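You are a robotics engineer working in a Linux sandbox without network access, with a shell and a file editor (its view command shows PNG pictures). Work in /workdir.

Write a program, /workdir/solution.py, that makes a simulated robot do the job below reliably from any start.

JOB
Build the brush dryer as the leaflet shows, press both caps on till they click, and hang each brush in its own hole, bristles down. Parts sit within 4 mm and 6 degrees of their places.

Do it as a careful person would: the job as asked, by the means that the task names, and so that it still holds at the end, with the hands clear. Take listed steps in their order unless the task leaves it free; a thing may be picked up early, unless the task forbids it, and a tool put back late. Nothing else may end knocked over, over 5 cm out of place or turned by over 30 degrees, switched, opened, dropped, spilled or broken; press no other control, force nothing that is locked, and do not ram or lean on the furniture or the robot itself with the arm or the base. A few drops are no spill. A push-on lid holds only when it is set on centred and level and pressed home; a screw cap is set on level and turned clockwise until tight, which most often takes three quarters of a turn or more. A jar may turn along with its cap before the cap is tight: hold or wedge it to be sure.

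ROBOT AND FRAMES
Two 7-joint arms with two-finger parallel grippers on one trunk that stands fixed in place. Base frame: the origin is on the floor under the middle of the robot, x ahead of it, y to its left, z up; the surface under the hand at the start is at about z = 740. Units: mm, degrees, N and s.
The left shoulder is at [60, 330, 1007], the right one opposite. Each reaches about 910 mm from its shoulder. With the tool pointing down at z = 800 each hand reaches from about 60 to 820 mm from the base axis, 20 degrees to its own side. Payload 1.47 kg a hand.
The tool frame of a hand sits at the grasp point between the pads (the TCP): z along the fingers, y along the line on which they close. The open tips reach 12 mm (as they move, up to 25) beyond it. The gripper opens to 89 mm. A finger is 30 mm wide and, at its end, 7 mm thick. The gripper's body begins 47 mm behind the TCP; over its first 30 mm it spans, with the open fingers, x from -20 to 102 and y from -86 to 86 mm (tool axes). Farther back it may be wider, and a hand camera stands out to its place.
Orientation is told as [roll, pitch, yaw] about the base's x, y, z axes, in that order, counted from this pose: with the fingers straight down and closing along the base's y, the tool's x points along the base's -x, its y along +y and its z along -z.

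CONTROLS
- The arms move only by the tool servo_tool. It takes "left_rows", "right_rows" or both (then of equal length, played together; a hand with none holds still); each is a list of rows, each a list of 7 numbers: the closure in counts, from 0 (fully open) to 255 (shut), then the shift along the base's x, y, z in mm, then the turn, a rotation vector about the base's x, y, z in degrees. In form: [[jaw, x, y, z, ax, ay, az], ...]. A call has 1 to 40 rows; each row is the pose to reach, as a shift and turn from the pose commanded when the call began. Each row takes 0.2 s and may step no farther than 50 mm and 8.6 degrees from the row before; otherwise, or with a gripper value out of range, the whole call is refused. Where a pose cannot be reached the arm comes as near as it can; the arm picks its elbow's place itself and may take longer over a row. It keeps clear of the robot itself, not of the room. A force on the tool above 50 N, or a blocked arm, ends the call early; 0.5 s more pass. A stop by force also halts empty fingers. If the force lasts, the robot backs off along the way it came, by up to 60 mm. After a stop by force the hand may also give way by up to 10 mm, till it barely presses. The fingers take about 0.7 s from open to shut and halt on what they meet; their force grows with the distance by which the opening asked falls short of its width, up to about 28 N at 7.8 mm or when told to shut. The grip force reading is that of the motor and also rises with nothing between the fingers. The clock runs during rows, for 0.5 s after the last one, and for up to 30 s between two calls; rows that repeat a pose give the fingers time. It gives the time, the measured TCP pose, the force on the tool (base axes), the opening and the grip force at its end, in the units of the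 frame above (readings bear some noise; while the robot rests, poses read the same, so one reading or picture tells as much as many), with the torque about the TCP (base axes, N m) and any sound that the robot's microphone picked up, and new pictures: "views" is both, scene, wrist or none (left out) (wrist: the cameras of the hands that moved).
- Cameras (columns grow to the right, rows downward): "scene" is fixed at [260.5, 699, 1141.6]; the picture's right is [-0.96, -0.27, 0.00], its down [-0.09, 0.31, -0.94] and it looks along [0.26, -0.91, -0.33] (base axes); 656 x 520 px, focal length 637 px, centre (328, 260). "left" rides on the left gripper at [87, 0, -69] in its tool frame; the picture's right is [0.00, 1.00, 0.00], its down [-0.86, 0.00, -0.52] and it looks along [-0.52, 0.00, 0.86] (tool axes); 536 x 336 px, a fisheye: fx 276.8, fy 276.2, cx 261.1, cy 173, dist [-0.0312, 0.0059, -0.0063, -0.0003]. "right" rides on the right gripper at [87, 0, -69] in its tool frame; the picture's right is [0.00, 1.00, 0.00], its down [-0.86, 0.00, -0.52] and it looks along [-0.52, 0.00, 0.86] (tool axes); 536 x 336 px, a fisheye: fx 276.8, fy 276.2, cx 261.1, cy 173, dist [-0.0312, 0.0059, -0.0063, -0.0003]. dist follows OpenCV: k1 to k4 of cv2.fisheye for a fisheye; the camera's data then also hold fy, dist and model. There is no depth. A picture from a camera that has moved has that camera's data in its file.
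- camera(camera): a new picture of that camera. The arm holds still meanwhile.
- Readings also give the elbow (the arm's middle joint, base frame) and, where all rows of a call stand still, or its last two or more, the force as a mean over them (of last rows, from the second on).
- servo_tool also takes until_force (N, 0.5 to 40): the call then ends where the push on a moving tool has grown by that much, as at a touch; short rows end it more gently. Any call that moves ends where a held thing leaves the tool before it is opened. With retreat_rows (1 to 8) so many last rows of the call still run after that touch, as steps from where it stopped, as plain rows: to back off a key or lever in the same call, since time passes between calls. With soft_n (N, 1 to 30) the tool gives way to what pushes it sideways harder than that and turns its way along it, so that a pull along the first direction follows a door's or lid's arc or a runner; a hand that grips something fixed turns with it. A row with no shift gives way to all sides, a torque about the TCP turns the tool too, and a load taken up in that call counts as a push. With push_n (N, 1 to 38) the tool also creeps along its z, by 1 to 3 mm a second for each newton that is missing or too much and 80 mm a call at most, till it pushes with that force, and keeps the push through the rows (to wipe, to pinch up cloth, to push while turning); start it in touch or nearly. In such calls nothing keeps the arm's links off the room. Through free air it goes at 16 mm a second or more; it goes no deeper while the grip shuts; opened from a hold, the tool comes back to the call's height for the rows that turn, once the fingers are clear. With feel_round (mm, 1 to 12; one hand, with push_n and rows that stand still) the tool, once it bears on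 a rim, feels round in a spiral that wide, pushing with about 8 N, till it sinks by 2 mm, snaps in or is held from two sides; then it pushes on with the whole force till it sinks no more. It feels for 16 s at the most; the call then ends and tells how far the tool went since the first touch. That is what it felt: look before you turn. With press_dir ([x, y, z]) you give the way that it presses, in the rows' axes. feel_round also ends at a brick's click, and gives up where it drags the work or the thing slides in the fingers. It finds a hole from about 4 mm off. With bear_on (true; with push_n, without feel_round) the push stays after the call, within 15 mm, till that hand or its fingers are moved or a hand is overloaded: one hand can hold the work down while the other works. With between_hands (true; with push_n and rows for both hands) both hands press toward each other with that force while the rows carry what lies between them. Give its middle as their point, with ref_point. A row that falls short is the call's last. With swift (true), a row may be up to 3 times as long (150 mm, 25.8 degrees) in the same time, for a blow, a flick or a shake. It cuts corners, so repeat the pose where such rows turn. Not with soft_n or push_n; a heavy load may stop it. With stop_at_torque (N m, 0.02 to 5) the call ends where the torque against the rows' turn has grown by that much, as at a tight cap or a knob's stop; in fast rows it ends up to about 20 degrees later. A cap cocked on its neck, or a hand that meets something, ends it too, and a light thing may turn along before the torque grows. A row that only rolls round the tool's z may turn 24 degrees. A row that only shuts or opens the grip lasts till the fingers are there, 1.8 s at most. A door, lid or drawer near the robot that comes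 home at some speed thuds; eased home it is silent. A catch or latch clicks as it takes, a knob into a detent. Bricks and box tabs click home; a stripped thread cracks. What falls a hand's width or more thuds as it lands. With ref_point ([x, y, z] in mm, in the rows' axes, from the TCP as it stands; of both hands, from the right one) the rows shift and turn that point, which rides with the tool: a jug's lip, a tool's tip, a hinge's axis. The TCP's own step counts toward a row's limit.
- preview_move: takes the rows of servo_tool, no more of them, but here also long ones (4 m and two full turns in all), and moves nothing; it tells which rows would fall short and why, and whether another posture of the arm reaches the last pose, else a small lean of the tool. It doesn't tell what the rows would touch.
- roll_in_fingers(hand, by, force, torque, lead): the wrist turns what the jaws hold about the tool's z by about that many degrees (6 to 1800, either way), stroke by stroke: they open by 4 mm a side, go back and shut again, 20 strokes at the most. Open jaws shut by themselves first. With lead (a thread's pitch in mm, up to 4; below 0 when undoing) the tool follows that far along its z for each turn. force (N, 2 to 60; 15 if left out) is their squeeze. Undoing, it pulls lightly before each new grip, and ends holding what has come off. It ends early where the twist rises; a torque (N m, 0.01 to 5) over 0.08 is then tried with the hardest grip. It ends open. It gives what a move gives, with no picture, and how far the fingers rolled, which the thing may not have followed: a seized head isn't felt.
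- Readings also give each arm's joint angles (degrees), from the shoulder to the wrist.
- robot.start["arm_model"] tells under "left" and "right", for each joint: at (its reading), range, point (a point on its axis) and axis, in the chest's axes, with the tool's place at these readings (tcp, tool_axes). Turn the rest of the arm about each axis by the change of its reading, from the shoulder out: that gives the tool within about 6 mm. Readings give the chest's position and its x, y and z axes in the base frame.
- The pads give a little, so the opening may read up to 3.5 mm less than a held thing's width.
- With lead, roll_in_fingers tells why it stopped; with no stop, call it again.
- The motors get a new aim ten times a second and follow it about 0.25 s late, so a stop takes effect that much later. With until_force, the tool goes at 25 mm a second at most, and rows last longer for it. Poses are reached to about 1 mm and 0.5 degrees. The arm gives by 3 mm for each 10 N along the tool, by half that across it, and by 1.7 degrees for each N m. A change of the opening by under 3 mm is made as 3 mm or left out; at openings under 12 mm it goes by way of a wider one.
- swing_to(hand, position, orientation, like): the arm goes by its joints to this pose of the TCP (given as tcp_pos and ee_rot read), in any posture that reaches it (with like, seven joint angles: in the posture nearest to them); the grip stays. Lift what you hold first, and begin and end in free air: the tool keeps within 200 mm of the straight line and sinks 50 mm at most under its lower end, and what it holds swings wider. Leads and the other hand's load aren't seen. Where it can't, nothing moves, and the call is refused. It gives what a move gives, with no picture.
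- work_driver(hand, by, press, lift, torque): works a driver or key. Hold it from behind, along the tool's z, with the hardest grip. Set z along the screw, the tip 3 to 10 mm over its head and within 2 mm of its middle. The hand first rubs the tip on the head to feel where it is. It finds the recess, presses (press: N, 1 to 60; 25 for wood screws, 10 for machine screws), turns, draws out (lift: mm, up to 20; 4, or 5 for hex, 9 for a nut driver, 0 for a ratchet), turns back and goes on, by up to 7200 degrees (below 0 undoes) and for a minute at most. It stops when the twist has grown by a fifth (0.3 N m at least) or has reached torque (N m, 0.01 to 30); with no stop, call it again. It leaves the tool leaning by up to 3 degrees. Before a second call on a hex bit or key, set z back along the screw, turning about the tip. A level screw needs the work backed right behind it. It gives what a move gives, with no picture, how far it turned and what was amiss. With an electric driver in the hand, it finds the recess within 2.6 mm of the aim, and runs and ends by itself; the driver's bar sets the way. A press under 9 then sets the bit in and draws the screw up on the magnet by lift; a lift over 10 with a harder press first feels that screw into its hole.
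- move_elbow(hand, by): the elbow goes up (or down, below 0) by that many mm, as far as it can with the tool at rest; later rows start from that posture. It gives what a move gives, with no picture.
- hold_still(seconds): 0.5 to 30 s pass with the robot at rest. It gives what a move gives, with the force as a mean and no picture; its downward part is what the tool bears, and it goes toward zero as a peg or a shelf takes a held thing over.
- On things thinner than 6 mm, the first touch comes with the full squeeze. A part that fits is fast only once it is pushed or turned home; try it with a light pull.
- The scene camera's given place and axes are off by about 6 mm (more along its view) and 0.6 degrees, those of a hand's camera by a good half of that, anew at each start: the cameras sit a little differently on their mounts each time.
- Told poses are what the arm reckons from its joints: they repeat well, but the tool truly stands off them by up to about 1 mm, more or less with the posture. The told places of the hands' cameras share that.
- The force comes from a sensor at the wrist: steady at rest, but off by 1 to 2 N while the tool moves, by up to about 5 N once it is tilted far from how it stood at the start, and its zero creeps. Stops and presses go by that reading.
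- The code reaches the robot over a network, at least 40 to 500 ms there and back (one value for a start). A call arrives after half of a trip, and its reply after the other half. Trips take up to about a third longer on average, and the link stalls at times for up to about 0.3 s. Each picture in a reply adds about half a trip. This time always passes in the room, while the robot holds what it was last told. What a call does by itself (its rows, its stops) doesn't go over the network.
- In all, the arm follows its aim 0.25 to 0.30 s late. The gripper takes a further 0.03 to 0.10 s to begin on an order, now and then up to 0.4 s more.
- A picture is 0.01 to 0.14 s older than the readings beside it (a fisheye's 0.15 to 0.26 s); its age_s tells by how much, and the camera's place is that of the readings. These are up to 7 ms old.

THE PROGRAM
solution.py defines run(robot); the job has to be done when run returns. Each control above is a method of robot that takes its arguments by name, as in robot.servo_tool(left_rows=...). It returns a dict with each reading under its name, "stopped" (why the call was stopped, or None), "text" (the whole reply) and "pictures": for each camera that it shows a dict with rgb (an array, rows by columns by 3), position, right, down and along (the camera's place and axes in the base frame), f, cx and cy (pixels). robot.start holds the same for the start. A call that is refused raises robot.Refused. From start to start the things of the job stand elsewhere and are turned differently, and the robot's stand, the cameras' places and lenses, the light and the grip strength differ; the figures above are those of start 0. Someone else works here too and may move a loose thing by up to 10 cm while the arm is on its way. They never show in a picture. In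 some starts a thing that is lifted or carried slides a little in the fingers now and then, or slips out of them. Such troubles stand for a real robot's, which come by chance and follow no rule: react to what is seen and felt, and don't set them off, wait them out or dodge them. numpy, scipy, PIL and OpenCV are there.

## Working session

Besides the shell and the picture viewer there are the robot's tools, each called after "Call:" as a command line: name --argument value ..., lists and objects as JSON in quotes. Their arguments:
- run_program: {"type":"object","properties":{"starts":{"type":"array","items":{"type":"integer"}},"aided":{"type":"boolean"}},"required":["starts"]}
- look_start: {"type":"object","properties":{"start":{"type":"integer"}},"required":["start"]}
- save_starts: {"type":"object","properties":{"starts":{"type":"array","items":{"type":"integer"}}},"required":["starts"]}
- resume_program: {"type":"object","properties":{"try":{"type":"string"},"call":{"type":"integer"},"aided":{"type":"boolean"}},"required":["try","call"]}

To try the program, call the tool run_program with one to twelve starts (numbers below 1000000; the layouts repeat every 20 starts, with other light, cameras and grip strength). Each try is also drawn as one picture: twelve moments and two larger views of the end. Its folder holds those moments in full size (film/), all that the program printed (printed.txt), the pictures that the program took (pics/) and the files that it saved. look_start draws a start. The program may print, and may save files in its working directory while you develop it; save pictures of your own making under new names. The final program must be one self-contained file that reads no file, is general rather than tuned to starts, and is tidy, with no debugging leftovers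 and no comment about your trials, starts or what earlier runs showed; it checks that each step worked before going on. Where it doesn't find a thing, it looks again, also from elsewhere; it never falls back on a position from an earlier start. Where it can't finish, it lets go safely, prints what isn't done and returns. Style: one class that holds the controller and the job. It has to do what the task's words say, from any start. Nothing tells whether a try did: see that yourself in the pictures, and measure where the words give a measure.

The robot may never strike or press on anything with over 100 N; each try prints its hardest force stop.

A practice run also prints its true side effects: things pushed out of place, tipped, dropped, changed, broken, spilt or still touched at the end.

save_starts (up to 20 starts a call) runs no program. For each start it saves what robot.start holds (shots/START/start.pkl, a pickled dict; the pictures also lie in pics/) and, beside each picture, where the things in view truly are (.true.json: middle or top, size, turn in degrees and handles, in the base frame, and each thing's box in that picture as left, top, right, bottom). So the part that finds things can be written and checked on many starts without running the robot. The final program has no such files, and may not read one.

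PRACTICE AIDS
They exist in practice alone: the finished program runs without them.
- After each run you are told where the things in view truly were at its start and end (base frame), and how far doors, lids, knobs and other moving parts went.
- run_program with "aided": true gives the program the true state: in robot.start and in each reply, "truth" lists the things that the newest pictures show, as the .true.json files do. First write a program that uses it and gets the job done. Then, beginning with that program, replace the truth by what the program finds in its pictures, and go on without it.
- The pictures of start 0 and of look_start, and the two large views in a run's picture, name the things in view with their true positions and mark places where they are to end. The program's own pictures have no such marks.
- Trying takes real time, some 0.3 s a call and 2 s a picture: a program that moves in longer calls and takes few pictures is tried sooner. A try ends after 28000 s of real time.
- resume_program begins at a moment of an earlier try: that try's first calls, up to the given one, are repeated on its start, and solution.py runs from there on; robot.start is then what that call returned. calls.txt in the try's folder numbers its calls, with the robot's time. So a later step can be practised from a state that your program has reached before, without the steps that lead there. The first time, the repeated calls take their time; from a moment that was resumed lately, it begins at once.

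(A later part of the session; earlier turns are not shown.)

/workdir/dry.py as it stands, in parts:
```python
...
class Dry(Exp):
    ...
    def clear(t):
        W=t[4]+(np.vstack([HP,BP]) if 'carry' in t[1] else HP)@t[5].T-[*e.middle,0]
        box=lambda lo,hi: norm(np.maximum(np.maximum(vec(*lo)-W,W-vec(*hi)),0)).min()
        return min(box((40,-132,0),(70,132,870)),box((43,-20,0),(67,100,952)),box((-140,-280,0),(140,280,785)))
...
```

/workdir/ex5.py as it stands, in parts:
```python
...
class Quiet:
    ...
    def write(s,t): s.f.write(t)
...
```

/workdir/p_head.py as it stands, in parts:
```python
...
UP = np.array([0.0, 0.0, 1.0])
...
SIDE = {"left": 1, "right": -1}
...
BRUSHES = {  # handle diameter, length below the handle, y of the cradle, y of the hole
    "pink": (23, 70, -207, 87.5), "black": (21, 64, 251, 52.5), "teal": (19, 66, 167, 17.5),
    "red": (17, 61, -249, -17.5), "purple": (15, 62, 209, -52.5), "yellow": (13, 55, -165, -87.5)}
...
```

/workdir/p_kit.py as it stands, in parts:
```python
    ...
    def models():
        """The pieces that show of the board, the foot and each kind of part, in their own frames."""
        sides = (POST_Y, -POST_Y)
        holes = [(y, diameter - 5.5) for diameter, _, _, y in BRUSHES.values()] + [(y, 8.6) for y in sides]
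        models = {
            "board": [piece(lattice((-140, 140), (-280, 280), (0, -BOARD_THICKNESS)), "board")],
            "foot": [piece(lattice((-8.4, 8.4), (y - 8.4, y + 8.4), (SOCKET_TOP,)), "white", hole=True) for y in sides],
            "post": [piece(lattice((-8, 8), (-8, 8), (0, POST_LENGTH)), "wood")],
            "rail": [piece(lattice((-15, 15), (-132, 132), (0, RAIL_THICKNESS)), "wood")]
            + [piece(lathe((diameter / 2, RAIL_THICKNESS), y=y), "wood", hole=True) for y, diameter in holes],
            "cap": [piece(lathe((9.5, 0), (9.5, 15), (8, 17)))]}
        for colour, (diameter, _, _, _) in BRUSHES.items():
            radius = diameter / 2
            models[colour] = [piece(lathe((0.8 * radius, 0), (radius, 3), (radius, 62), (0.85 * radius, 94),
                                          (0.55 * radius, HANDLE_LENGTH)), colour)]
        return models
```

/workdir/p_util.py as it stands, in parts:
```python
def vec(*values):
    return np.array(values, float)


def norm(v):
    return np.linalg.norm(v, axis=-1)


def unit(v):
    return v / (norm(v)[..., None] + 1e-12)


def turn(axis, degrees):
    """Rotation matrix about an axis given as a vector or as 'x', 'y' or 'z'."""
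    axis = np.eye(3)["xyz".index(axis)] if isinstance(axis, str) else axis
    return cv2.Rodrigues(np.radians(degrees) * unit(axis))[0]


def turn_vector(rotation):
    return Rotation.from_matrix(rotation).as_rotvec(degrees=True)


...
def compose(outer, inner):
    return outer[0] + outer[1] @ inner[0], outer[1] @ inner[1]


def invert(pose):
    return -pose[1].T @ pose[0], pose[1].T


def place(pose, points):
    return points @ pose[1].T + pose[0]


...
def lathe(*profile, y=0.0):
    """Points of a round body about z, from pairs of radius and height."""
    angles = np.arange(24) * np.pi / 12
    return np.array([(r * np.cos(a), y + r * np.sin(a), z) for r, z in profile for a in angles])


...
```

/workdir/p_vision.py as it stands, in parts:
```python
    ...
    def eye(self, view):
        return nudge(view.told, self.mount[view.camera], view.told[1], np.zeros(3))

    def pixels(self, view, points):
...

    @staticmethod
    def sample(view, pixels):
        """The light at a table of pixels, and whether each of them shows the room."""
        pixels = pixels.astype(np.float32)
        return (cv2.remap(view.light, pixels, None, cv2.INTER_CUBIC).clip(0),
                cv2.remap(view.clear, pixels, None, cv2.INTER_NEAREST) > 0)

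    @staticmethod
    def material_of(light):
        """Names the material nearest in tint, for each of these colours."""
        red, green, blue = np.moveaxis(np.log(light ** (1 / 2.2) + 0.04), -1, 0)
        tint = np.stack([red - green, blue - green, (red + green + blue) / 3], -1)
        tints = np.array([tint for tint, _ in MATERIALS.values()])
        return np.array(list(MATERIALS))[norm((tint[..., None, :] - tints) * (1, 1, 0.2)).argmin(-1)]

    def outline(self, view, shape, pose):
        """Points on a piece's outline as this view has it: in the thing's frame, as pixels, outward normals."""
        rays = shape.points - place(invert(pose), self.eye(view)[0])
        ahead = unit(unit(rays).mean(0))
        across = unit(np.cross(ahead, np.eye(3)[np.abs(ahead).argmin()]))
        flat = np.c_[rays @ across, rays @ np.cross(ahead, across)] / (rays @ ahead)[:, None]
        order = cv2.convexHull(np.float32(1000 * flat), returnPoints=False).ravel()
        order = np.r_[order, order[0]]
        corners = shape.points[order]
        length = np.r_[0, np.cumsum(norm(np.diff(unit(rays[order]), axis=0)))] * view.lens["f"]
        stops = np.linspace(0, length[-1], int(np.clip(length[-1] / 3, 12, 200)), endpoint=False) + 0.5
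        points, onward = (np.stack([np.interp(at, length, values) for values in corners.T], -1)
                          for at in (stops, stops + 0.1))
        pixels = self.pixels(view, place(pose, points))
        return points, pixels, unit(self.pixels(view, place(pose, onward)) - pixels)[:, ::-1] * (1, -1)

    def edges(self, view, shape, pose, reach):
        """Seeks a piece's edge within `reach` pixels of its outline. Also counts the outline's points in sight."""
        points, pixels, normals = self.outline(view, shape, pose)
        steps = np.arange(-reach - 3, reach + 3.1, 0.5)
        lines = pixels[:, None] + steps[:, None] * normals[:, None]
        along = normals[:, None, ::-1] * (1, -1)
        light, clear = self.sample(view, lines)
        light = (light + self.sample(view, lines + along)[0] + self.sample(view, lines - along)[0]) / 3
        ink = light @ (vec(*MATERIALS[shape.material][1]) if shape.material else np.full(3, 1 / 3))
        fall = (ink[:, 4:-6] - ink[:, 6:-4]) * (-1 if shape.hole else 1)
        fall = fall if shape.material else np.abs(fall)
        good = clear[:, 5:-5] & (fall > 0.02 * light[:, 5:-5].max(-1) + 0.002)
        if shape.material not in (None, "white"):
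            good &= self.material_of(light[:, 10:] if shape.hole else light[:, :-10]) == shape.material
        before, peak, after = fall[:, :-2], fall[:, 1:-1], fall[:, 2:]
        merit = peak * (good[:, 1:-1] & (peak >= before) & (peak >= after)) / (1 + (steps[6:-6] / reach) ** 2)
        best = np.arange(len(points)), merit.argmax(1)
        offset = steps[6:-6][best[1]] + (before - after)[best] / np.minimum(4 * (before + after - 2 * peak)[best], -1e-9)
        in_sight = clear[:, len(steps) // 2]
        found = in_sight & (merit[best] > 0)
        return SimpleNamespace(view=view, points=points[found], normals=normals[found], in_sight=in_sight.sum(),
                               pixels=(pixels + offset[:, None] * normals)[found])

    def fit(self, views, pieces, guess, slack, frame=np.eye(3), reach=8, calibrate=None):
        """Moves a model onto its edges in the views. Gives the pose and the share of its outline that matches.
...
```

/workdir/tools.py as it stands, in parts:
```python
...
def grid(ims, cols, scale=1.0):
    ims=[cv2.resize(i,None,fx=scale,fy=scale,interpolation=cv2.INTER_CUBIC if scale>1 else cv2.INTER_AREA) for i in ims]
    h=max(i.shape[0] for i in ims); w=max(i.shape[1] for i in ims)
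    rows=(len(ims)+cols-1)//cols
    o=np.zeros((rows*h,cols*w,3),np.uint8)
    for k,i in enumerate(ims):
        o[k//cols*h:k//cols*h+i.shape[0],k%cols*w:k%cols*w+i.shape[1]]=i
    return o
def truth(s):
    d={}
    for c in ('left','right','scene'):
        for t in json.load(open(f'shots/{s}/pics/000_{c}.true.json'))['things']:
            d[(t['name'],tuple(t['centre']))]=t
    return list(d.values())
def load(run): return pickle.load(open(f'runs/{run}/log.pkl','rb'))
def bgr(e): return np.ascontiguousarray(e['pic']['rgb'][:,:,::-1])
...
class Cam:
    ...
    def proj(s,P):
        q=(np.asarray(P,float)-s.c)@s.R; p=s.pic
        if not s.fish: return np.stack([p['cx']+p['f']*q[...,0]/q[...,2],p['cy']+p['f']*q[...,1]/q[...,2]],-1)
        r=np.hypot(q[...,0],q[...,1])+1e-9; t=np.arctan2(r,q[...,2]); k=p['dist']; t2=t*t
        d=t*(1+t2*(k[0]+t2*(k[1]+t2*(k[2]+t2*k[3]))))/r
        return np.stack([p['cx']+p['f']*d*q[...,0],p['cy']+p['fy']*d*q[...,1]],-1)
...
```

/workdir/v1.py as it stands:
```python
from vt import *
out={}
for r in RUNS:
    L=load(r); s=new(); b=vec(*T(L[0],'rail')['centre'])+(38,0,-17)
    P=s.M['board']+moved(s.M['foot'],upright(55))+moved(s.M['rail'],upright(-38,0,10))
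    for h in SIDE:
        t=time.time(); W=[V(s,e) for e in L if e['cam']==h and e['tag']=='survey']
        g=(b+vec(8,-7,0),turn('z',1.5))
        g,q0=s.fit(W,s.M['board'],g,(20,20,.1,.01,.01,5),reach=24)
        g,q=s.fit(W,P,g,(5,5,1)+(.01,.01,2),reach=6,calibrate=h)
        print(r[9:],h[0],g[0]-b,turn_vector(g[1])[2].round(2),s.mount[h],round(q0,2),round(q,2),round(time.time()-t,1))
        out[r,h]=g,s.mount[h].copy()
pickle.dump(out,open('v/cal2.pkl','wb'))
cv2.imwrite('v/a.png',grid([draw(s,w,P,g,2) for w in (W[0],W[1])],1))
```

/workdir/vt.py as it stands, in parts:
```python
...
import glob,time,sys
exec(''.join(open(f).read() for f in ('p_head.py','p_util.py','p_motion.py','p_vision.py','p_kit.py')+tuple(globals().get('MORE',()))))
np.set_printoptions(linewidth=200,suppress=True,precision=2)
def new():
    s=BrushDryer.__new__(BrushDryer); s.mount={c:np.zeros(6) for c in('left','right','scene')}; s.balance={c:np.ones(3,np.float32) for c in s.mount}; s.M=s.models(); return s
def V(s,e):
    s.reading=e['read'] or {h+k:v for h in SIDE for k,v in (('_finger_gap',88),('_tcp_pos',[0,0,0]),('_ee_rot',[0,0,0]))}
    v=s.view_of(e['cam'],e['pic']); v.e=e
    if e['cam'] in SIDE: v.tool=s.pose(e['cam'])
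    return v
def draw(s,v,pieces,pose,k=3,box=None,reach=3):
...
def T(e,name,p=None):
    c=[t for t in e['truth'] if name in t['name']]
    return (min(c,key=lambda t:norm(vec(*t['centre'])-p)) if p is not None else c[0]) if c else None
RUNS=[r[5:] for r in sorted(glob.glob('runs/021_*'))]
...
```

```bash
cd /workdir && cat > v4.py <<'E'
from vt import *
C=pickle.load(open('v/cal2.pkl','rb')); ims=[]
LY=turn('y',90); AZ=dict(pink=5,black=10,teal=10,red=0,purple=5,yellow=0); S={}
for r in RUNS:
    L=load(r); s=new(); b=vec(*T(L[0],'rail')['centre'])+(38,0,-17)
    for h in SIDE: s.mount[h]=C[r,h][1]
    for n,(d,ln,cy,hy) in BRUSHES.items():
        g=lambda tag:[V(s,e) for e in L if e['tag']==n+' '+tag]
        if not g('set'): continue
        G=(b+(-32,cy,9.5+d/2),LY); v=g('look')[0]
        p,q=s.fit([v],s.M[n],G,(5,4,.5,.1,1,3)); row=[*(p[0]-G[0]),turn_vector(p[1]@G[1].T)[2],q]
        show=r[-2:]==sys.argv[1] and n in sys.argv[2:]
        if show: ims.append(draw(s,v,s.M[n],p,3,(300,600)))
        v=g('gripped')[0]; H=compose(invert(v.tool),G)
        for tag in ('gripped','above'):
            v=g(tag)[0]; G=compose(v.tool,H)
            p,q=s.fit([v],s.M[n],G,(5,1,5,.5,1,.5),v.tool[1],reach=16); row+=[*((p[0]-G[0])@v.tool[1]),turn_vector(p[1]@G[1].T)@v.tool[1][:,1],q]
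            if show: ims.append(draw(s,v,s.M[n],p,3,(300,700)))
        v=g('set')[0]; G=(b+(55,hy,104),np.eye(3))
        p,q=s.fit([v],s.M[n],G,(3,3,5,2,2,.1)); row+=[*(p[0]-G[0]),q]
        if show: ims.append(draw(s,v,s.M[n],p,3,(300,700)))
        S.setdefault(n,[]).append(row)
print('look xyz yaw q | gripped xyz pitch q | above xyz pitch q | set xyz q')
for n,a in S.items(): a=np.array(a); print(n.ljust(7),np.median(a,0),'\n   sd  ',a.std(0),'minq',a[:,[4,9,14,18]].min(0))
cv2.imwrite('v/a.png',grid(ims,4,1))
E
python3 v4.py 23 black yellow
```

```text
look xyz yaw q | gripped xyz pitch q | above xyz pitch q | set xyz q
pink    [ 0.16  0.01  0.19  0.17  0.87  1.28  0.58 -2.21  0.    0.81  1.63  0.56 -2.61  0.1   0.86 -2.26 -0.51  1.2   0.94] 
   sd   [0.53 0.71 0.06 0.09 0.03 0.44 0.59 0.29 0.12 0.03 0.4  0.49 0.4  0.11 0.02 0.79 0.72 1.25 0.01] minq [0.86 0.73 0.82 0.93]
black   [-1.44 -1.58 -0.02  0.43  0.53 -1.05  0.58  2.84 -0.11  0.68  0.38  0.56 -1.95 -0.47  0.84 -1.53 -0.64  0.3   0.77] 
   sd   [0.96 0.93 0.15 0.48 0.05 1.23 0.66 2.64 0.3  0.08 1.16 0.46 1.45 0.22 0.02 1.22 0.6  0.74 0.04] minq [0.48 0.46 0.81 0.66]
teal    [-1.16 -0.43  0.07  0.08  0.88 -1.15  0.54  3.36 -0.04  0.49 -4.69  0.27  0.7  -0.03  0.41  0.33 -0.52 -0.18  0.53] 
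   sd   [0.8  0.42 0.21 0.22 0.09 1.37 0.92 3.56 0.24 0.12 2.88 0.95 2.73 0.32 0.12 1.71 0.57 1.96 0.1 ] minq [0.71 0.35 0.14 0.38]
red     [-0.02  0.17  0.11  0.19  0.95 -3.9  -0.29  7.45 -0.08  0.49 -4.33  0.08  0.74 -0.33  0.53  0.2  -0.41 -2.16  0.56] 
   sd   [0.67 0.82 0.06 0.09 0.02 3.37 0.77 4.6  0.12 0.07 2.75 0.88 3.94 0.4  0.14 1.16 0.85 2.64 0.13] minq [0.9  0.42 0.27 0.31]
purple  [-0.91 -0.01  0.16 -0.12  0.98 -0.68  0.36 -0.56 -0.61  0.74 -0.05  0.04 -2.33 -0.47  0.61 -0.74 -0.1   0.11  0.67] 
   sd   [0.93 0.44 0.17 0.15 0.02 0.58 0.48 1.39 0.31 0.08 1.05 0.56 2.01 0.17 0.09 0.57 0.47 0.78 0.07] minq [0.91 0.58 0.47 0.52]
yellow  [ 0.01 -0.11  0.14  0.26  0.91 -1.89 -0.06  4.5   0.09  0.61 -0.42  0.16 -1.69 -0.56  0.65 -0.56 -0.18 -0.06  0.81] 
   sd   [0.59 0.8  0.06 0.1  0.04 0.68 0.47 1.05 0.18 0.12 0.96 0.51 0.79 0.24 0.11 0.66 0.78 1.   0.06] minq [0.82 0.35 0.53 0.71]
```

View /workdir/v/a.png

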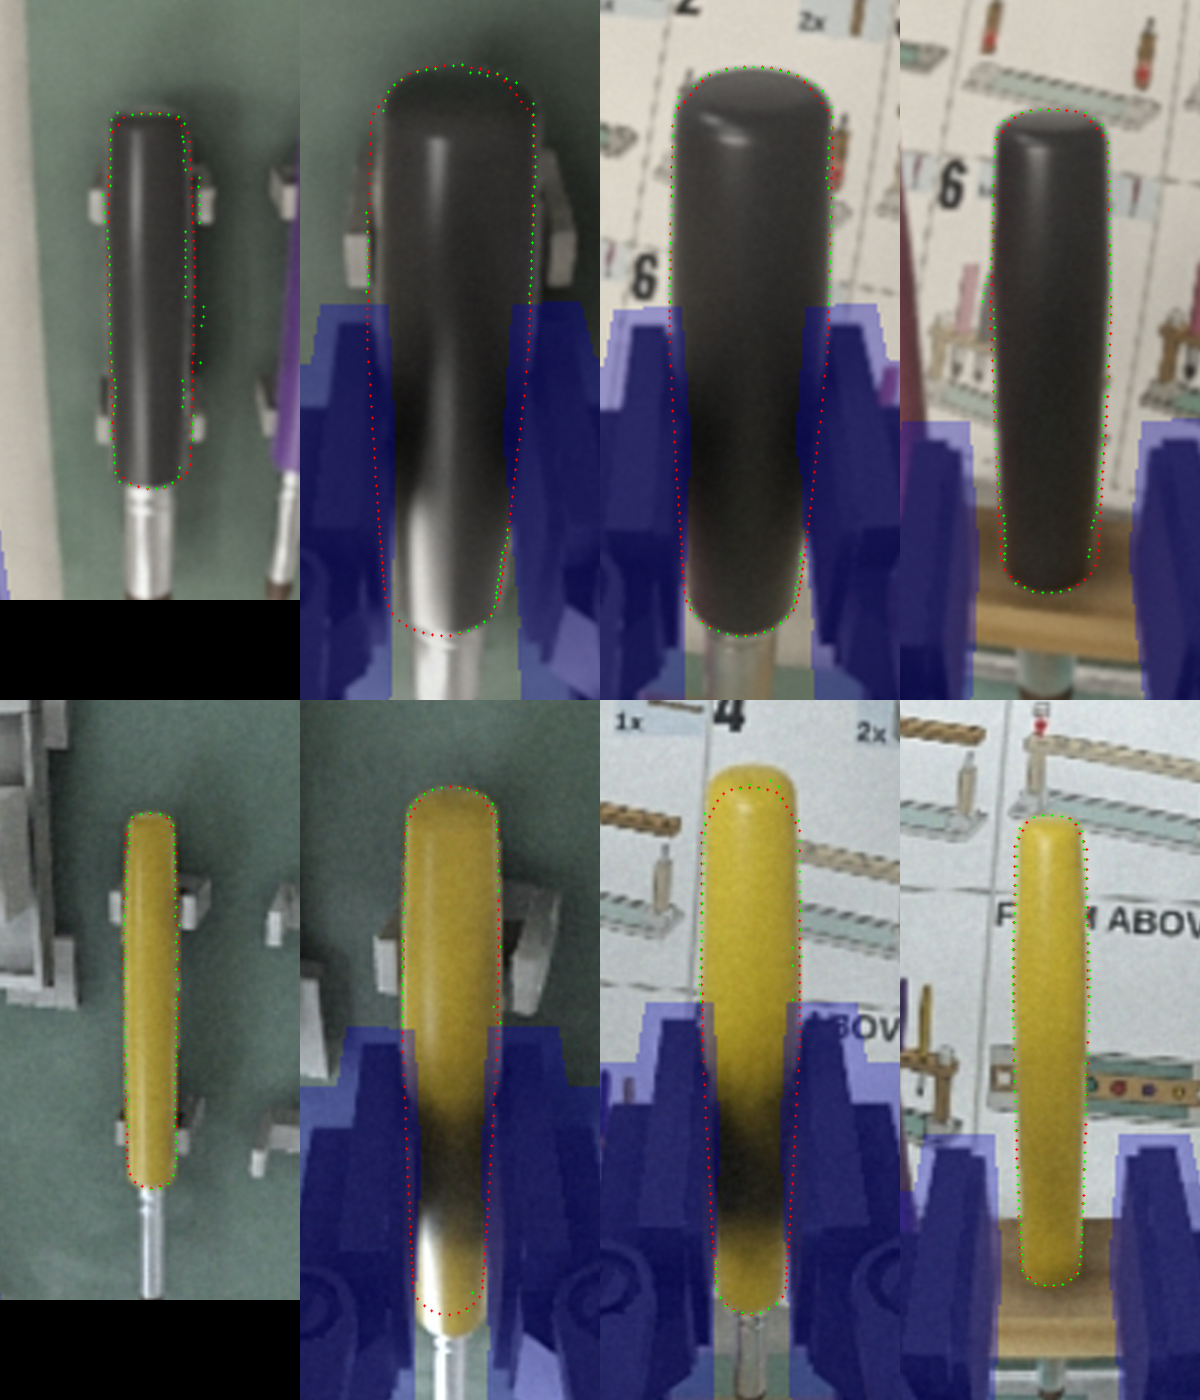

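```bash
cd /workdir && python3 - <<'E'
from tools import *
import glob
ims=[]
for st in range(20):
    S=pickle.load(open(f'shots/{st}/start.pkl','rb')); p=S['pictures']['scene']; b=[t for t in truth(st) if 'board' in t['name']][0]['centre']
    c=Cam(p); print(st,p['position'],p['along'].round(2),p['f'],b[:2],c.proj(np.array([[b[0]+55,b[1]+87,1040],[b[0]+55,b[1]-87,850],[b[0]-25,b[1]+87,1040]])).round().tolist(), 'dist' in p)
for r in ('021_start24','021_start26'):
    for e in load(r):
        if e['cam']=='scene': ims.append(bgr(e))
cv2.imwrite('v/a.png',grid(ims,2,1))
E
```

```text
0 [ 260.5  699.  1141.6] [ 0.26 -0.91 -0.33] 636.6 [518.0, -55.0] [[223.0, 135.0], [280.0, 249.0], [290.0, 137.0]] False
1 [ 103.6  593.4 1237.1] [ 0.36 -0.81 -0.46] 646.2 [468.0, -55.0] [[181.0, 132.0], [266.0, 230.0], [246.0, 141.0]] False
2 [  70.1  652.  1207.2] [ 0.51 -0.75 -0.43] 668.1 [568.0, 45.0] [[181.0, 111.0], [282.0, 221.0], [235.0, 121.0]] False
3 [ 356.1  776.  1134.6] [ 0.2  -0.92 -0.35] 635.6 [568.0, -5.0] [[232.0, 113.0], [280.0, 228.0], [300.0, 115.0]] False
4 [ 189.7  712.6 1131.1] [ 0.29 -0.9  -0.32] 622.5 [468.0, -55.0] [[235.0, 128.0], [291.0, 240.0], [298.0, 131.0]] False
5 [ 159.4  552.3 1171.3] [ 0.46 -0.81 -0.36] 681.8 [618.0, -105.0] [[174.0, 128.0], [269.0, 245.0], [233.0, 135.0]] False
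6 [ 165.  1060.5 1384.8] [ 0.25 -0.85 -0.45] 714.3 [518.0, 45.0] [[243.0, 158.0], [286.0, 228.0], [294.0, 163.0]] False
7 [  -1.5  796.7 1091.3] [ 0.52 -0.82 -0.26] 714.3 [418.0, 95.0] [[262.0, 121.0], [345.0, 258.0], [325.0, 123.0]] False
8 [ -18.9  961.5 1333.5] [ 0.39 -0.84 -0.38] 714.3 [518.0, -55.0] [[239.0, 166.0], [293.0, 243.0], [283.0, 172.0]] False
9 [ 351.6  795.5 1116.9] [ 0.2  -0.93 -0.31] 673.0 [568.0, 45.0] [[203.0, 121.0], [259.0, 249.0], [278.0, 123.0]] False
10 [  31.1  961.6 1273.7] [ 0.41 -0.85 -0.34] 714.3 [568.0, -5.0] [[226.0, 170.0], [285.0, 255.0], [272.0, 175.0]] False
11 [ 143.8  722.8 1069.2] [ 0.31 -0.92 -0.25] 691.5 [468.0, -55.0] [[202.0, 111.0], [269.0, 245.0], [270.0, 112.0]] False
12 [ -71.5 1014.9 1145.7] [ 0.44 -0.87 -0.23] 714.3 [518.0, -55.0] [[248.0, 161.0], [301.0, 254.0], [291.0, 163.0]] False
13 [  62.2  758.4 1195.7] [ 0.48 -0.79 -0.39] 639.6 [518.0, 95.0] [[213.0, 135.0], [297.0, 240.0], [267.0, 142.0]] False
14 [ 304.3  720.7 1079.3] [ 0.16 -0.95 -0.25] 625.9 [468.0, -55.0] [[240.0, 132.0], [281.0, 258.0], [310.0, 133.0]] False
15 [ 357.6  733.4 1190.5] [ 0.1  -0.91 -0.41] 626.7 [468.0, -5.0] [[238.0, 136.0], [274.0, 240.0], [313.0, 137.0]] False
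16 [ 174.4  690.1 1214.6] [ 0.33 -0.83 -0.44] 649.4 [518.0, 45.0] [[169.0, 127.0], [256.0, 232.0], [237.0, 134.0]] False
17 [ 246.5  757.2 1146.4] [ 0.21 -0.91 -0.36] 640.2 [468.0, -5.0] [[224.0, 119.0], [276.0, 233.0], [294.0, 122.0]] False
18 [  89.5  634.4 1236.7] [ 0.41 -0.78 -0.47] 686.0 [468.0, -5.0] [[207.0, 111.0], [297.0, 218.0], [274.0, 122.0]] False
19 [ 347.3  764.7 1144.7] [ 0.2  -0.92 -0.35] 664.8 [568.0, 45.0] [[194.0, 124.0], [255.0, 246.0], [270.0, 126.0]] False
```

View /workdir/v/a.png

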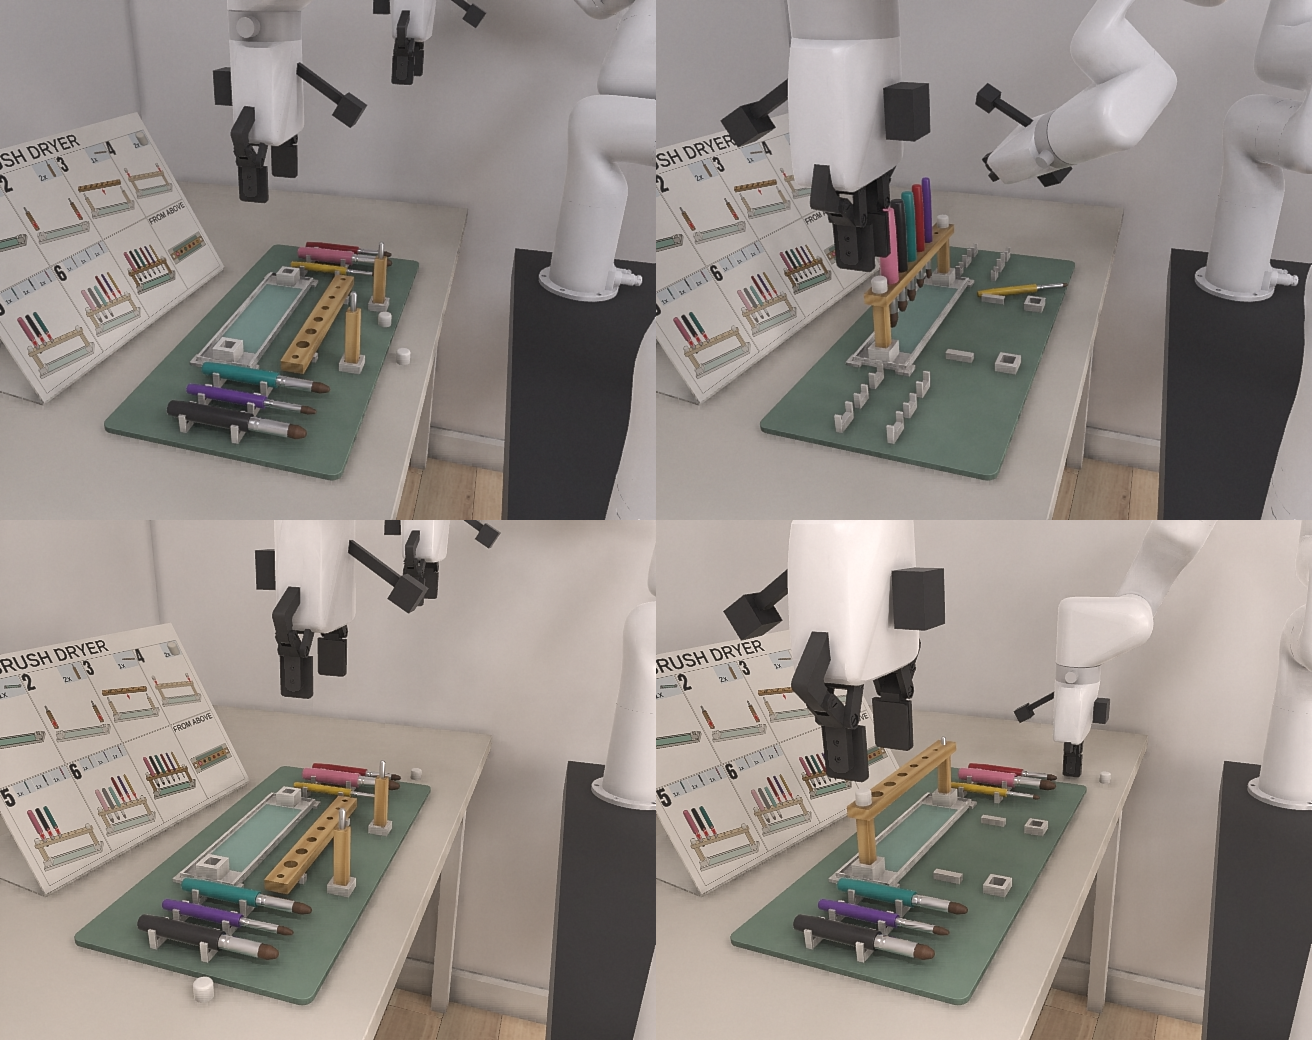

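```bash
cd /workdir && cat > v5.py <<'E'
from vt import *
C=pickle.load(open('v/cal2.pkl','rb')); ims=[]
LY=turn('y',90)
for n,(d,ln,cy,hy) in BRUSHES.items():
    acc=[]
    for r in RUNS:
        L=load(r); s=new(); b=vec(*T(L[0],'rail')['centre'])+(38,0,-17)
        for h in SIDE: s.mount[h]=C[r,h][1]
        W=[V(s,e) for e in L if e['tag']=='survey' and e['cam']==('left' if cy>0 else 'right')]
        v=W[1] if False else W[3]
        G=(C[r,v.camera][0][0]+C[r,v.camera][0][1]@vec(-32,cy,9.5+d/2),C[r,v.camera][0][1]@LY)
        v=[V(s,e) for e in L if e['tag']==n+' look']
        if not v: continue
        v=v[0]; p,q=s.fit([v],s.M[n],G,(.01,4,.01,.01,.01,3))
        e=place(invert(p),s.eye(v)[0]); ac=unit(np.cross(UP,e))
        P=np.arange(-80,106,1/6)[:,None,None]*UP+np.arange(-16,16,1/6)[None,:,None]*ac
        acc.append(s.sample(v,s.pixels(v,place(p,P)))[0]**(1/2.2))
    im=np.ascontiguousarray((np.mean(acc,0)[:,:,::-1]*230).clip(0,255).astype(np.uint8))
    for z in range(-80,106,10): cv2.line(im,(0,(z+80)*6),(12,(z+80)*6),(0,0,255)); cv2.putText(im,str(z),(0,(z+80)*6-2),0,.35,(0,255,255))
    for sg in(1,-1):
        for z in range(0,99,4): cv2.circle(im,(int(round(96+sg*d*3)),(z+80)*6),1,(0,255,255),-1)
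    ims.append(im)
cv2.imwrite('v/a.png',grid(ims,6,1))
E
python3 v5.py
```

```text
(no output)
```

View /workdir/v/a.png

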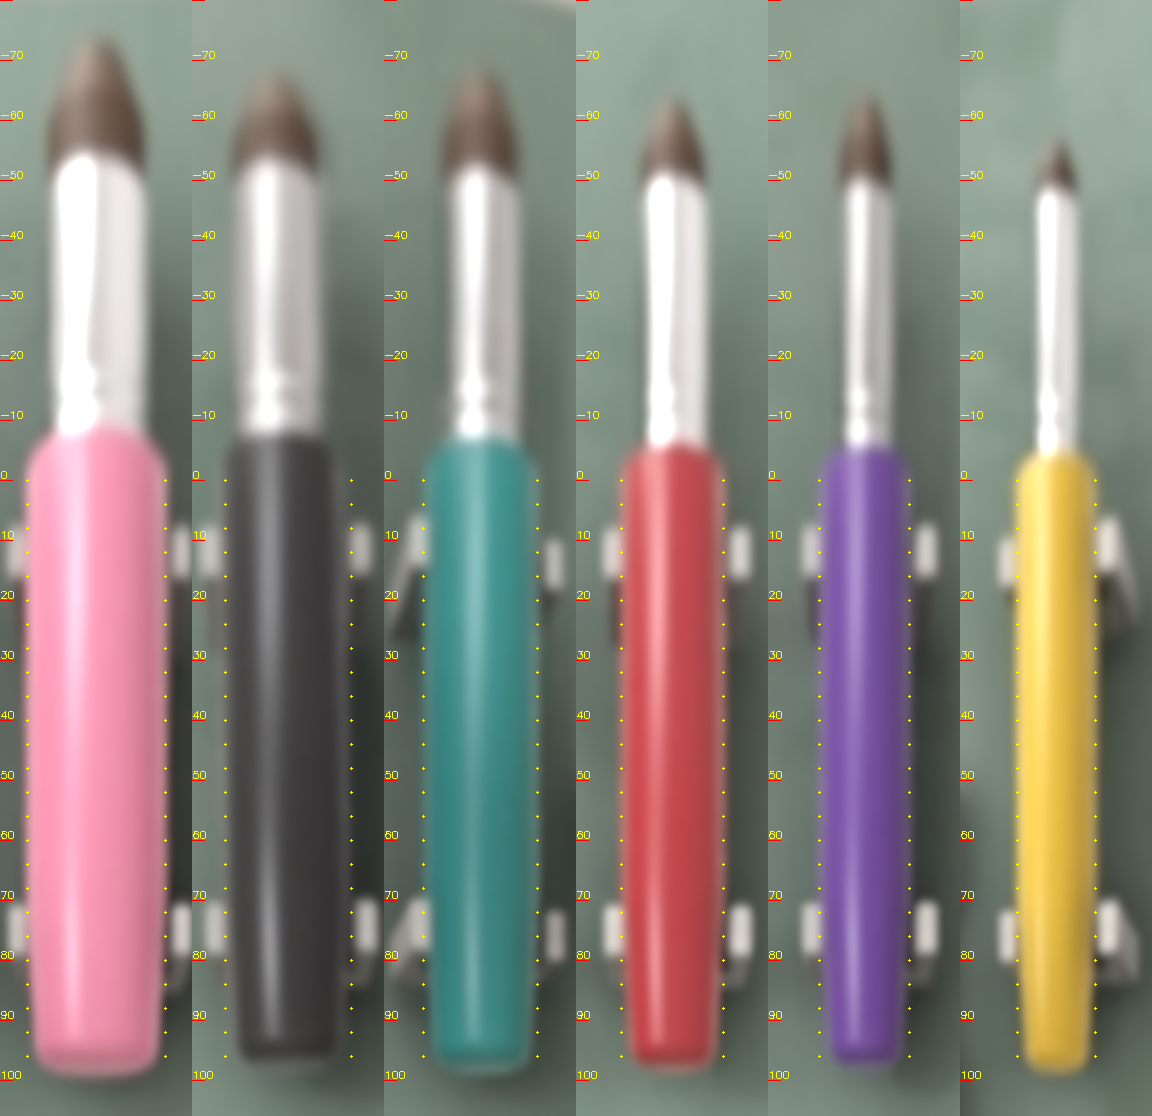

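```bash
cd /workdir && cat e4.py && cut -c1-220 runs/020_start25/printed.txt | head -60
```

```text
class Exp(Dev):
    def watch(s,n=2,dt=.5):
        o=[]; bad=False
        for k in range(n):
            if k: s.call('hold_still',seconds=dt)
            r=s.robot.camera(camera='scene'); T={t['name'][:4]:t for t in r['truth']}
            o.append(' '.join(f"{k[0]}{T[k]['centre'][0]-673:.0f},{T[k]['yaw']:.0f}/{T[k]['tilt']}" for k in('pink','yell') if k in T))
            bad=any(T[k]['tilt']>0 for k in('pink','yell') if k in T)
        return ' | '.join(o)+(' BAD' if bad else '')
    def job(s):
        s.bx,s.by=bx,by=618.4,-105; s.middle=vec(bx,by); s.jaw={'left':0,'right':255}; h='right'
        R=aim(0,90); q=vec(657.4,-192.5,900); s.move(h,q+UP*80,R); s.move(h,q,step=6)
        for dx,dy,dz in ((0,0,0),(0,0,-1),(0,0,1),(1,0,0),(-1,0,0),(0,1,0),(0,-1,0),(0,0,0),(0,0,-1),(0,0,2)):
            s.move(h,q+vec(dx,dy,0),step=3); s.move(h,vec(q[0]+dx,q[1]+dy,895.5+dz),step=1.5,hold=3)
            a=(s.pose(h)[0]-q).round(1); F=s.reading['right_contact_force']; w0=s.watch(1)
            s.move(h,gap=19.4); w=s.watch(3)
            s.say((dx,dy,dz),a,F,w0,'>>',w)
            s.move(h,vec(q[0],q[1],895.5)); s.move(h,gap=0,hold=3)
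            if 'BAD' in w: s.say('   regrip',s.watch(3,1.5),s.reading['right_contact_force'])
(0, 0, 0) [ 0.3  0.1 -4.2] [-1.0, -0.2, -0.3] p1,-93/0 y1,-116/0 >> p1,-93/0 y1,-117/0 | p1,-93/0 y1,-117/0 | p1,-93/0 y1,-117/0
(0, 0, -1) [ 0.4  0.2 -4.3] [-1.0, 0.1, 1.4] p1,-93/0 y1,-117/0 >> p1,-93/0 y1,-117/0 | p1,-93/0 y1,-117/0 | p1,-93/0 y1,-117/0
(0, 0, 1) [ 0.9 -0.1 -3.7] [-0.9, 0.0, -1.2] p1,-93/0 y1,-117/0 >> p1,-93/0 y1,-119/0 | p1,-93/0 y1,-119/0 | p1,-93/0 y1,-119/0
(1, 0, 0) [ 1.6  0.5 -4.3] [-1.0, -0.1, -1.4] p1,-93/0 y1,-119/0 >> p1,-93/0 y0,-121/0 | p1,-93/0 y0,-121/0 | p1,-93/0 y0,-121/0
(-1, 0, 0) [-0.5  0.5 -4.1] [-0.6, -0.1, -0.4] p0,-94/0 y-2,-122/0 >> p-4,-100/4 y0,-103/0 | p1,-101/1 y4,58/6 | p-2,-102/4 y0,49/1 BAD
   regrip p2,-74/3 y1,60/1 | p4,-97/6 y1,60/0 | p0,-57/2 y1,60/0 BAD [-1.0, 0.1, -1.2]
(0, 1, 0) [ 0.3  1.3 -4.3] [-0.8, -0.1, -1.3] p1,-79/0 y1,59/0 >> p4,-101/2 y2,8/1 | p-5,-150/5 y-7,0/7 | p0,165/4 y2,5/2 BAD
   regrip p0,168/3 y2,1/2 | p-1,168/4 y2,3/2 | p2,143/5 y1,4/2 BAD [-1.2, -0.1, -0.8]
(0, -1, 0) [ 0.6 -0.9 -4.5] [-0.9, 0.0, -0.8] p-1,172/1 y1,-8/3 BAD >> p7,171/9 y8,56/9 | p-1,169/2 y-1,31/3 | p-1,167/1 y-1,39/3 BAD
   regrip p-1,162/3 y-1,56/0 | p1,72/5 y-1,56/2 | p-1,56/2 y-1,56/2 BAD [-0.9, -0.1, -1.2]
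(0, 0, 0) [ 0.1  0.4 -4.1] [-1.0, -0.1, -1.3] p-1,58/0 y-1,56/2 BAD >> p-1,58/0 y-1,57/1 | p-1,58/0 y0,81/1 | p-1,58/0 y-1,81/0
(0, 0, -1) [ 0.8  0.3 -4.2] [-1.3, -0.3, 1.5] p-1,58/0 y0,80/0 >> p0,39/3 y0,0/2 | p0,10/1 y-1,-14/3 | p1,22/2 y2,-9/2 BAD
   regrip p0,33/0 y1,-15/0 | p0,33/0 y1,-15/0 | p0,33/0 y1,-15/0 [-0.9, 0.1, -1.2]
(0, 0, 2) [ 0.6  0.3 -2.1] [-1.0, 0.0, -1.2] p0,33/0 y1,-15/0 >> p0,33/0 y1,-13/0 | p0,33/0 y1,-13/0 | p0,33/0 y1,-13/0
```

```bash
cd /workdir && python3 - <<'E'
s=open('p_kit.py').read()
s=s.replace('''lathe((0.8 * radius, 0), (radius, 3), (radius, 62), (0.85 * radius, 94),
                                          (0.55 * radius, HANDLE_LENGTH))''','''lathe((radius - 1, 0), (radius, 1.5), (radius, 76), (0.87 * radius, 96),
                                          (0.6 * radius, HANDLE_LENGTH))''')
open('p_kit.py','w').write(s)
s=open('p_vision.py').read()
a=s.index('    @staticmethod\n    def material_of'); b=s.index('    def outline')
s=s[:a]+'''    @staticmethod
    def looks_like(light, material, leeway=0.0):
        """Tells for each of these colours whether no other material is nearer in tint by more than `leeway`."""
        red, green, blue = np.moveaxis(np.log(light ** (1 / 2.2) + 0.04), -1, 0)
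        tint = np.stack([red - green, blue - green, (red + green + blue) / 3], -1)
        distance = {name: norm((tint - typical) * (1, 1, 0.2)) for name, (typical, _) in MATERIALS.items()}
        return distance[material] <= np.min(list(distance.values()), 0) + leeway

'''+s[b:]
s=s.replace("good &= self.material_of(light[:, 10:] if shape.hole else light[:, :-10]) == shape.material","good &= self.looks_like(light[:, 10:] if shape.hole else light[:, :-10], shape.material, 0.15)")
open('p_vision.py','w').write(s)
E
python3 v4.py 23 teal red
```

```text
look xyz yaw q | gripped xyz pitch q | above xyz pitch q | set xyz q
pink    [-0.09  0.03  0.17  0.14  1.   -0.35  0.44  0.06 -1.01  0.9   0.03  0.54 -0.94 -1.2   0.99 -0.42 -0.37  0.21  1.  ] 
   sd   [0.56 0.71 0.15 0.1  0.   0.48 0.49 0.37 0.15 0.03 0.47 0.47 0.34 0.08 0.02 0.81 0.72 1.22 0.01] minq [1.   0.88 0.94 0.98]
black   [-1.2  -1.34 -0.29 -0.13  0.64 -2.17  0.65  5.59 -0.41  0.7  -0.82  0.53 -0.27 -1.5   0.96  0.35 -0.08 -0.63  0.87] 
   sd   [1.   0.73 0.15 0.29 0.03 1.36 0.41 3.06 0.34 0.11 1.22 0.5  1.41 0.31 0.06 0.98 0.49 0.69 0.04] minq [0.6  0.43 0.78 0.77]
teal    [-0.97 -0.68 -0.23  0.05  0.67 -2.83  0.36  6.6  -0.28  0.79 -0.94  0.81 -0.39 -1.27  0.75  0.35 -0.01 -1.02  0.78] 
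   sd   [0.57 0.46 0.2  0.48 0.11 0.63 0.69 0.91 0.18 0.08 1.41 0.63 0.94 0.5  0.11 0.96 0.43 1.22 0.08] minq [0.59 0.64 0.46 0.6 ]
red     [-0.24  0.18 -0.01  0.15  0.98 -2.21  0.15  5.68 -0.08  0.72 -0.61  0.39 -0.63 -1.38  0.83 -0.19 -0.42 -0.16  0.94] 
   sd   [0.7  0.85 0.08 0.14 0.02 0.56 0.45 0.59 0.12 0.04 1.36 0.58 0.92 0.52 0.12 0.69 0.83 1.08 0.05] minq [0.93 0.65 0.52 0.84]
purple  [-0.9  -0.02 -0.11 -0.15  0.93 -2.48  0.33  3.94 -0.69  0.85 -0.88  0.31 -0.86 -1.12  0.84  0.12  0.14 -0.2   0.91] 
   sd   [1.16 0.45 0.18 0.24 0.05 0.75 0.61 1.47 0.24 0.05 0.71 0.56 0.46 0.16 0.1  0.48 0.48 0.62 0.07] minq [0.81 0.71 0.67 0.77]
yellow  [-0.25  0.07 -0.05  0.06  0.93 -3.59  0.16  7.64 -0.23  0.76 -1.07  0.34 -0.57 -1.03  0.66  0.35 -0.16 -0.59  0.88] 
   sd   [0.66 0.79 0.13 0.12 0.04 0.75 0.56 0.6  0.12 0.06 0.63 0.49 0.39 0.06 0.08 0.65 0.81 0.97 0.06] minq [0.84 0.61 0.59 0.79]
```

View /workdir/v/a.png

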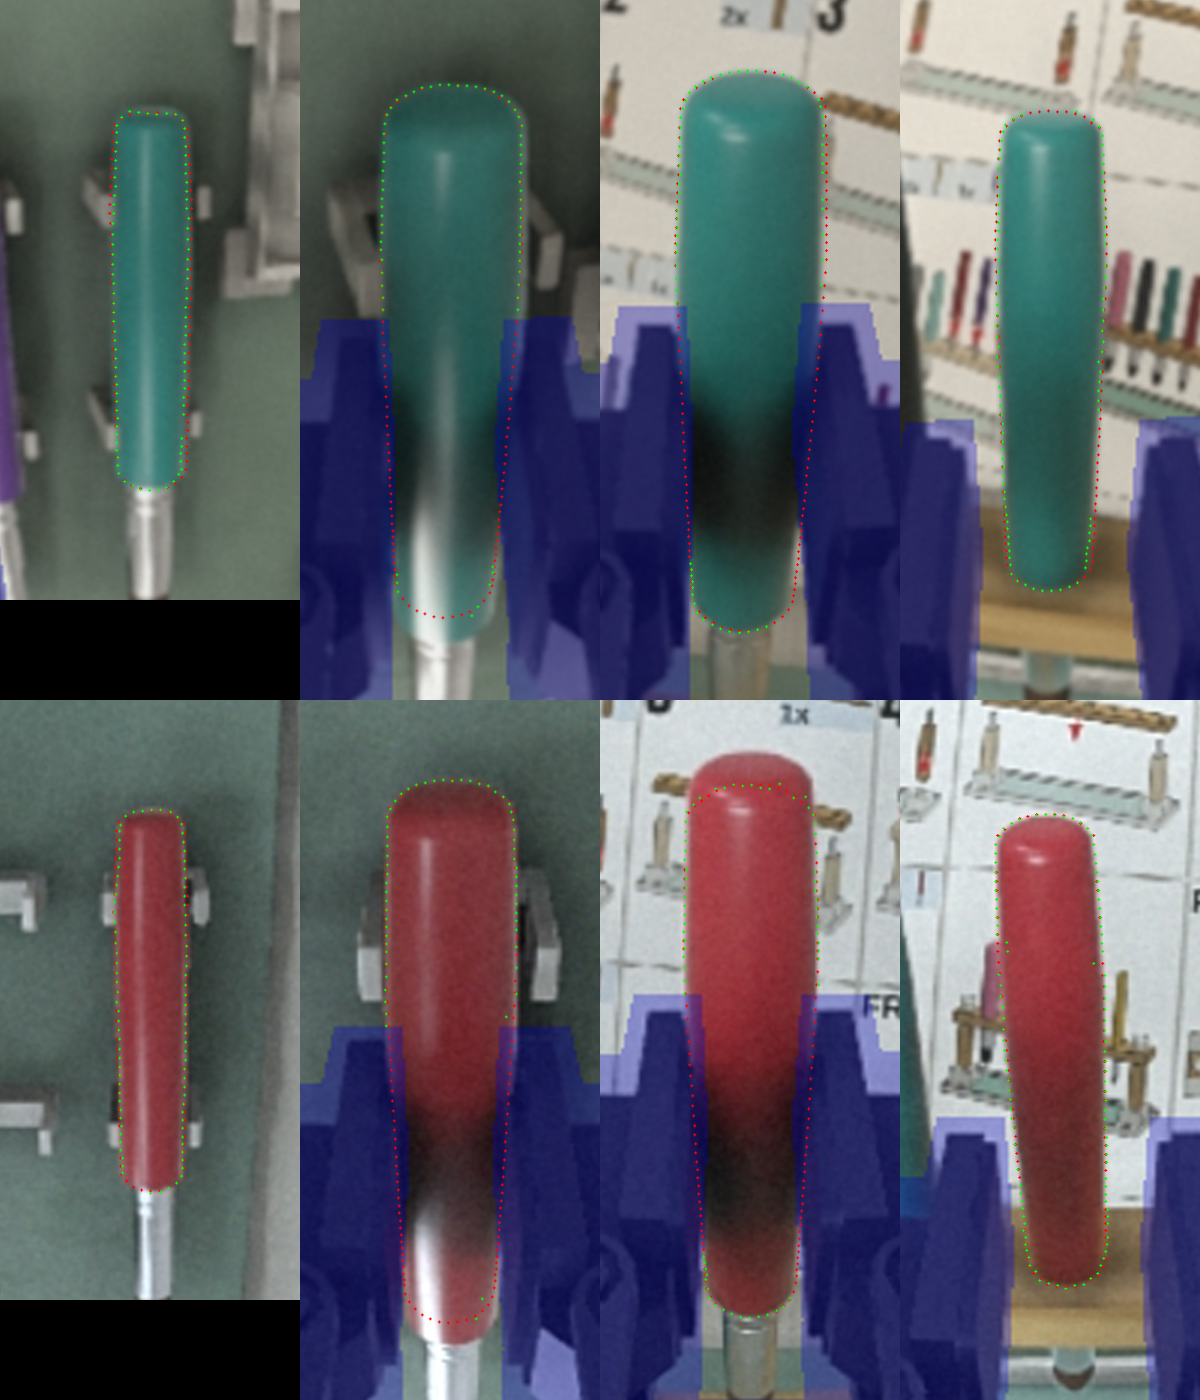

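```bash
cd /workdir && cp p_vision.py v/p_vision_ink.py && python3 - <<'E'
s=open('p_vision.py').read()
a=s.index("        ink = light @"); b=s.index("        before, peak, after")
s=s[:a]+'''        inner, outer = light[:, :-10], light[:, 10:]
        fall = norm(light[:, 4:-6] - light[:, 6:-4])
        good = clear[:, 5:-5] & (fall > 0.03 * light[:, 5:-5].max(-1) + 0.003)
        if shape.hole:
            good &= self.looks_like(outer, shape.material, 0.15) & (light[:, 4:-6] < light[:, 6:-4])[..., 0]
        elif shape.material:
            good &= self.looks_like(inner, shape.material, 0.15) & ~self.looks_like(outer, shape.material)
'''+s[b:]
open('p_vision.py','w').write(s)
E
python3 v1.py | cut -c1-80 | head -8;python3 v4.py 23 teal black
```

```text
20 l [0.72 0.05 0.14] -0.36 [ 1.56 -1.07 -1.22 -0.02 -0.1  -0.  ] 0.75 0.91 0.7
20 r [ 0.41  1.75 -0.11] 0.33 [ 0.91 -1.07  2.46 -0.21  0.24  0.18] 0.53 0.9 0.7
21 l [-0.66 -0.39 -0.06] -0.35 [ 3.55 -2.07  2.1   0.11 -0.07  0.36] 0.51 0.84 0
21 r [ 0.49  0.08 -0.24] 0.02 [-0.33  1.49 -5.41 -0.24 -0.02  0.12] 0.48 0.92 0.
23 l [0.02 0.22 0.01] -0.14 [-3.28  0.48 -2.09 -0.39 -0.1   0.6 ] 0.57 0.91 0.7
23 r [ 0.71  0.38 -0.03] 0.21 [-0.93 -0.1  -0.85  0.01 -0.05  0.1 ] 0.81 0.93 0.
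24 l [-0.33  0.21 -0.47] -0.18 [-1.06  3.77  1.08  0.03 -0.34  0.05] 0.66 0.81 0
24 r [ 0.27  0.47 -0.33] 0.09 [ 0.6   0.75 -1.77 -0.21  0.05 -0.42] 0.51 0.89 0.
look xyz yaw q | gripped xyz pitch q | above xyz pitch q | set xyz q
pink    [ 0.18 -0.09  0.43  0.25  0.98  0.1   0.58 -0.47 -0.92  0.9  -0.29  0.53 -0.18 -1.23  0.85  0.19 -0.26 -0.22  0.94] 
   sd   [0.58 0.71 0.16 0.09 0.02 0.48 0.5  0.27 0.16 0.03 0.45 0.5  0.37 0.14 0.05 0.8  0.75 1.26 0.03] minq [0.94 0.86 0.74 0.86]
black   [-0.82 -1.2  -0.15 -0.09  0.6  -0.21  0.73 -0.38 -0.12  0.41 -0.9   0.43  0.31 -1.37  0.89  0.54 -0.08 -0.65  0.88] 
   sd   [1.06 0.61 0.22 0.19 0.04 0.8  0.36 0.44 0.15 0.05 1.35 0.46 1.32 0.33 0.08 0.95 0.5  0.82 0.05] minq [0.48 0.32 0.68 0.73]
teal    [-0.08 -0.33  0.29 -0.2   0.98 -2.59  0.19  6.23 -0.22  0.7  -1.1   0.86 -0.07 -1.45  0.75  0.96  0.22 -1.21  0.76] 
   sd   [0.58 0.4  0.21 0.15 0.01 0.99 0.72 2.16 0.32 0.08 0.83 0.68 0.47 0.38 0.09 0.81 0.5  1.01 0.06] minq [0.95 0.55 0.53 0.72]
red     [-0.49  0.04 -0.13  0.23  0.96 -1.64 -0.03  3.65 -0.1   0.69 -1.17  0.45  0.24 -1.35  0.79  1.02 -0.64 -1.04  0.89] 
   sd   [0.67 0.83 0.14 0.08 0.02 0.54 0.5  1.46 0.27 0.09 0.7  0.71 0.54 0.22 0.05 0.65 0.88 1.01 0.06] minq [0.92 0.48 0.66 0.8 ]
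purple  [-0.79 -0.05 -0.14 -0.12  0.93 -1.77 -0.07  2.21 -0.4   0.82 -1.7   0.17  0.23 -1.05  0.62  1.35  0.12 -1.29  0.87] 
   sd   [0.75 0.53 0.11 0.2  0.02 0.87 0.53 1.43 0.31 0.04 0.88 0.66 0.3  0.15 0.07 0.38 0.45 0.66 0.06] minq [0.89 0.72 0.52 0.74]
yellow  [ 0.   -0.13 -0.1   0.39  0.9  -3.22  0.03  7.07 -0.17  0.74 -1.62  0.44  0.11 -0.93  0.57  0.8  -0.25 -1.02  0.88] 
   sd   [0.62 0.74 0.15 0.19 0.03 0.75 0.54 0.58 0.11 0.07 0.7  0.58 1.06 0.14 0.07 0.72 0.83 0.91 0.03] minq [0.87 0.61 0.48 0.81]
```

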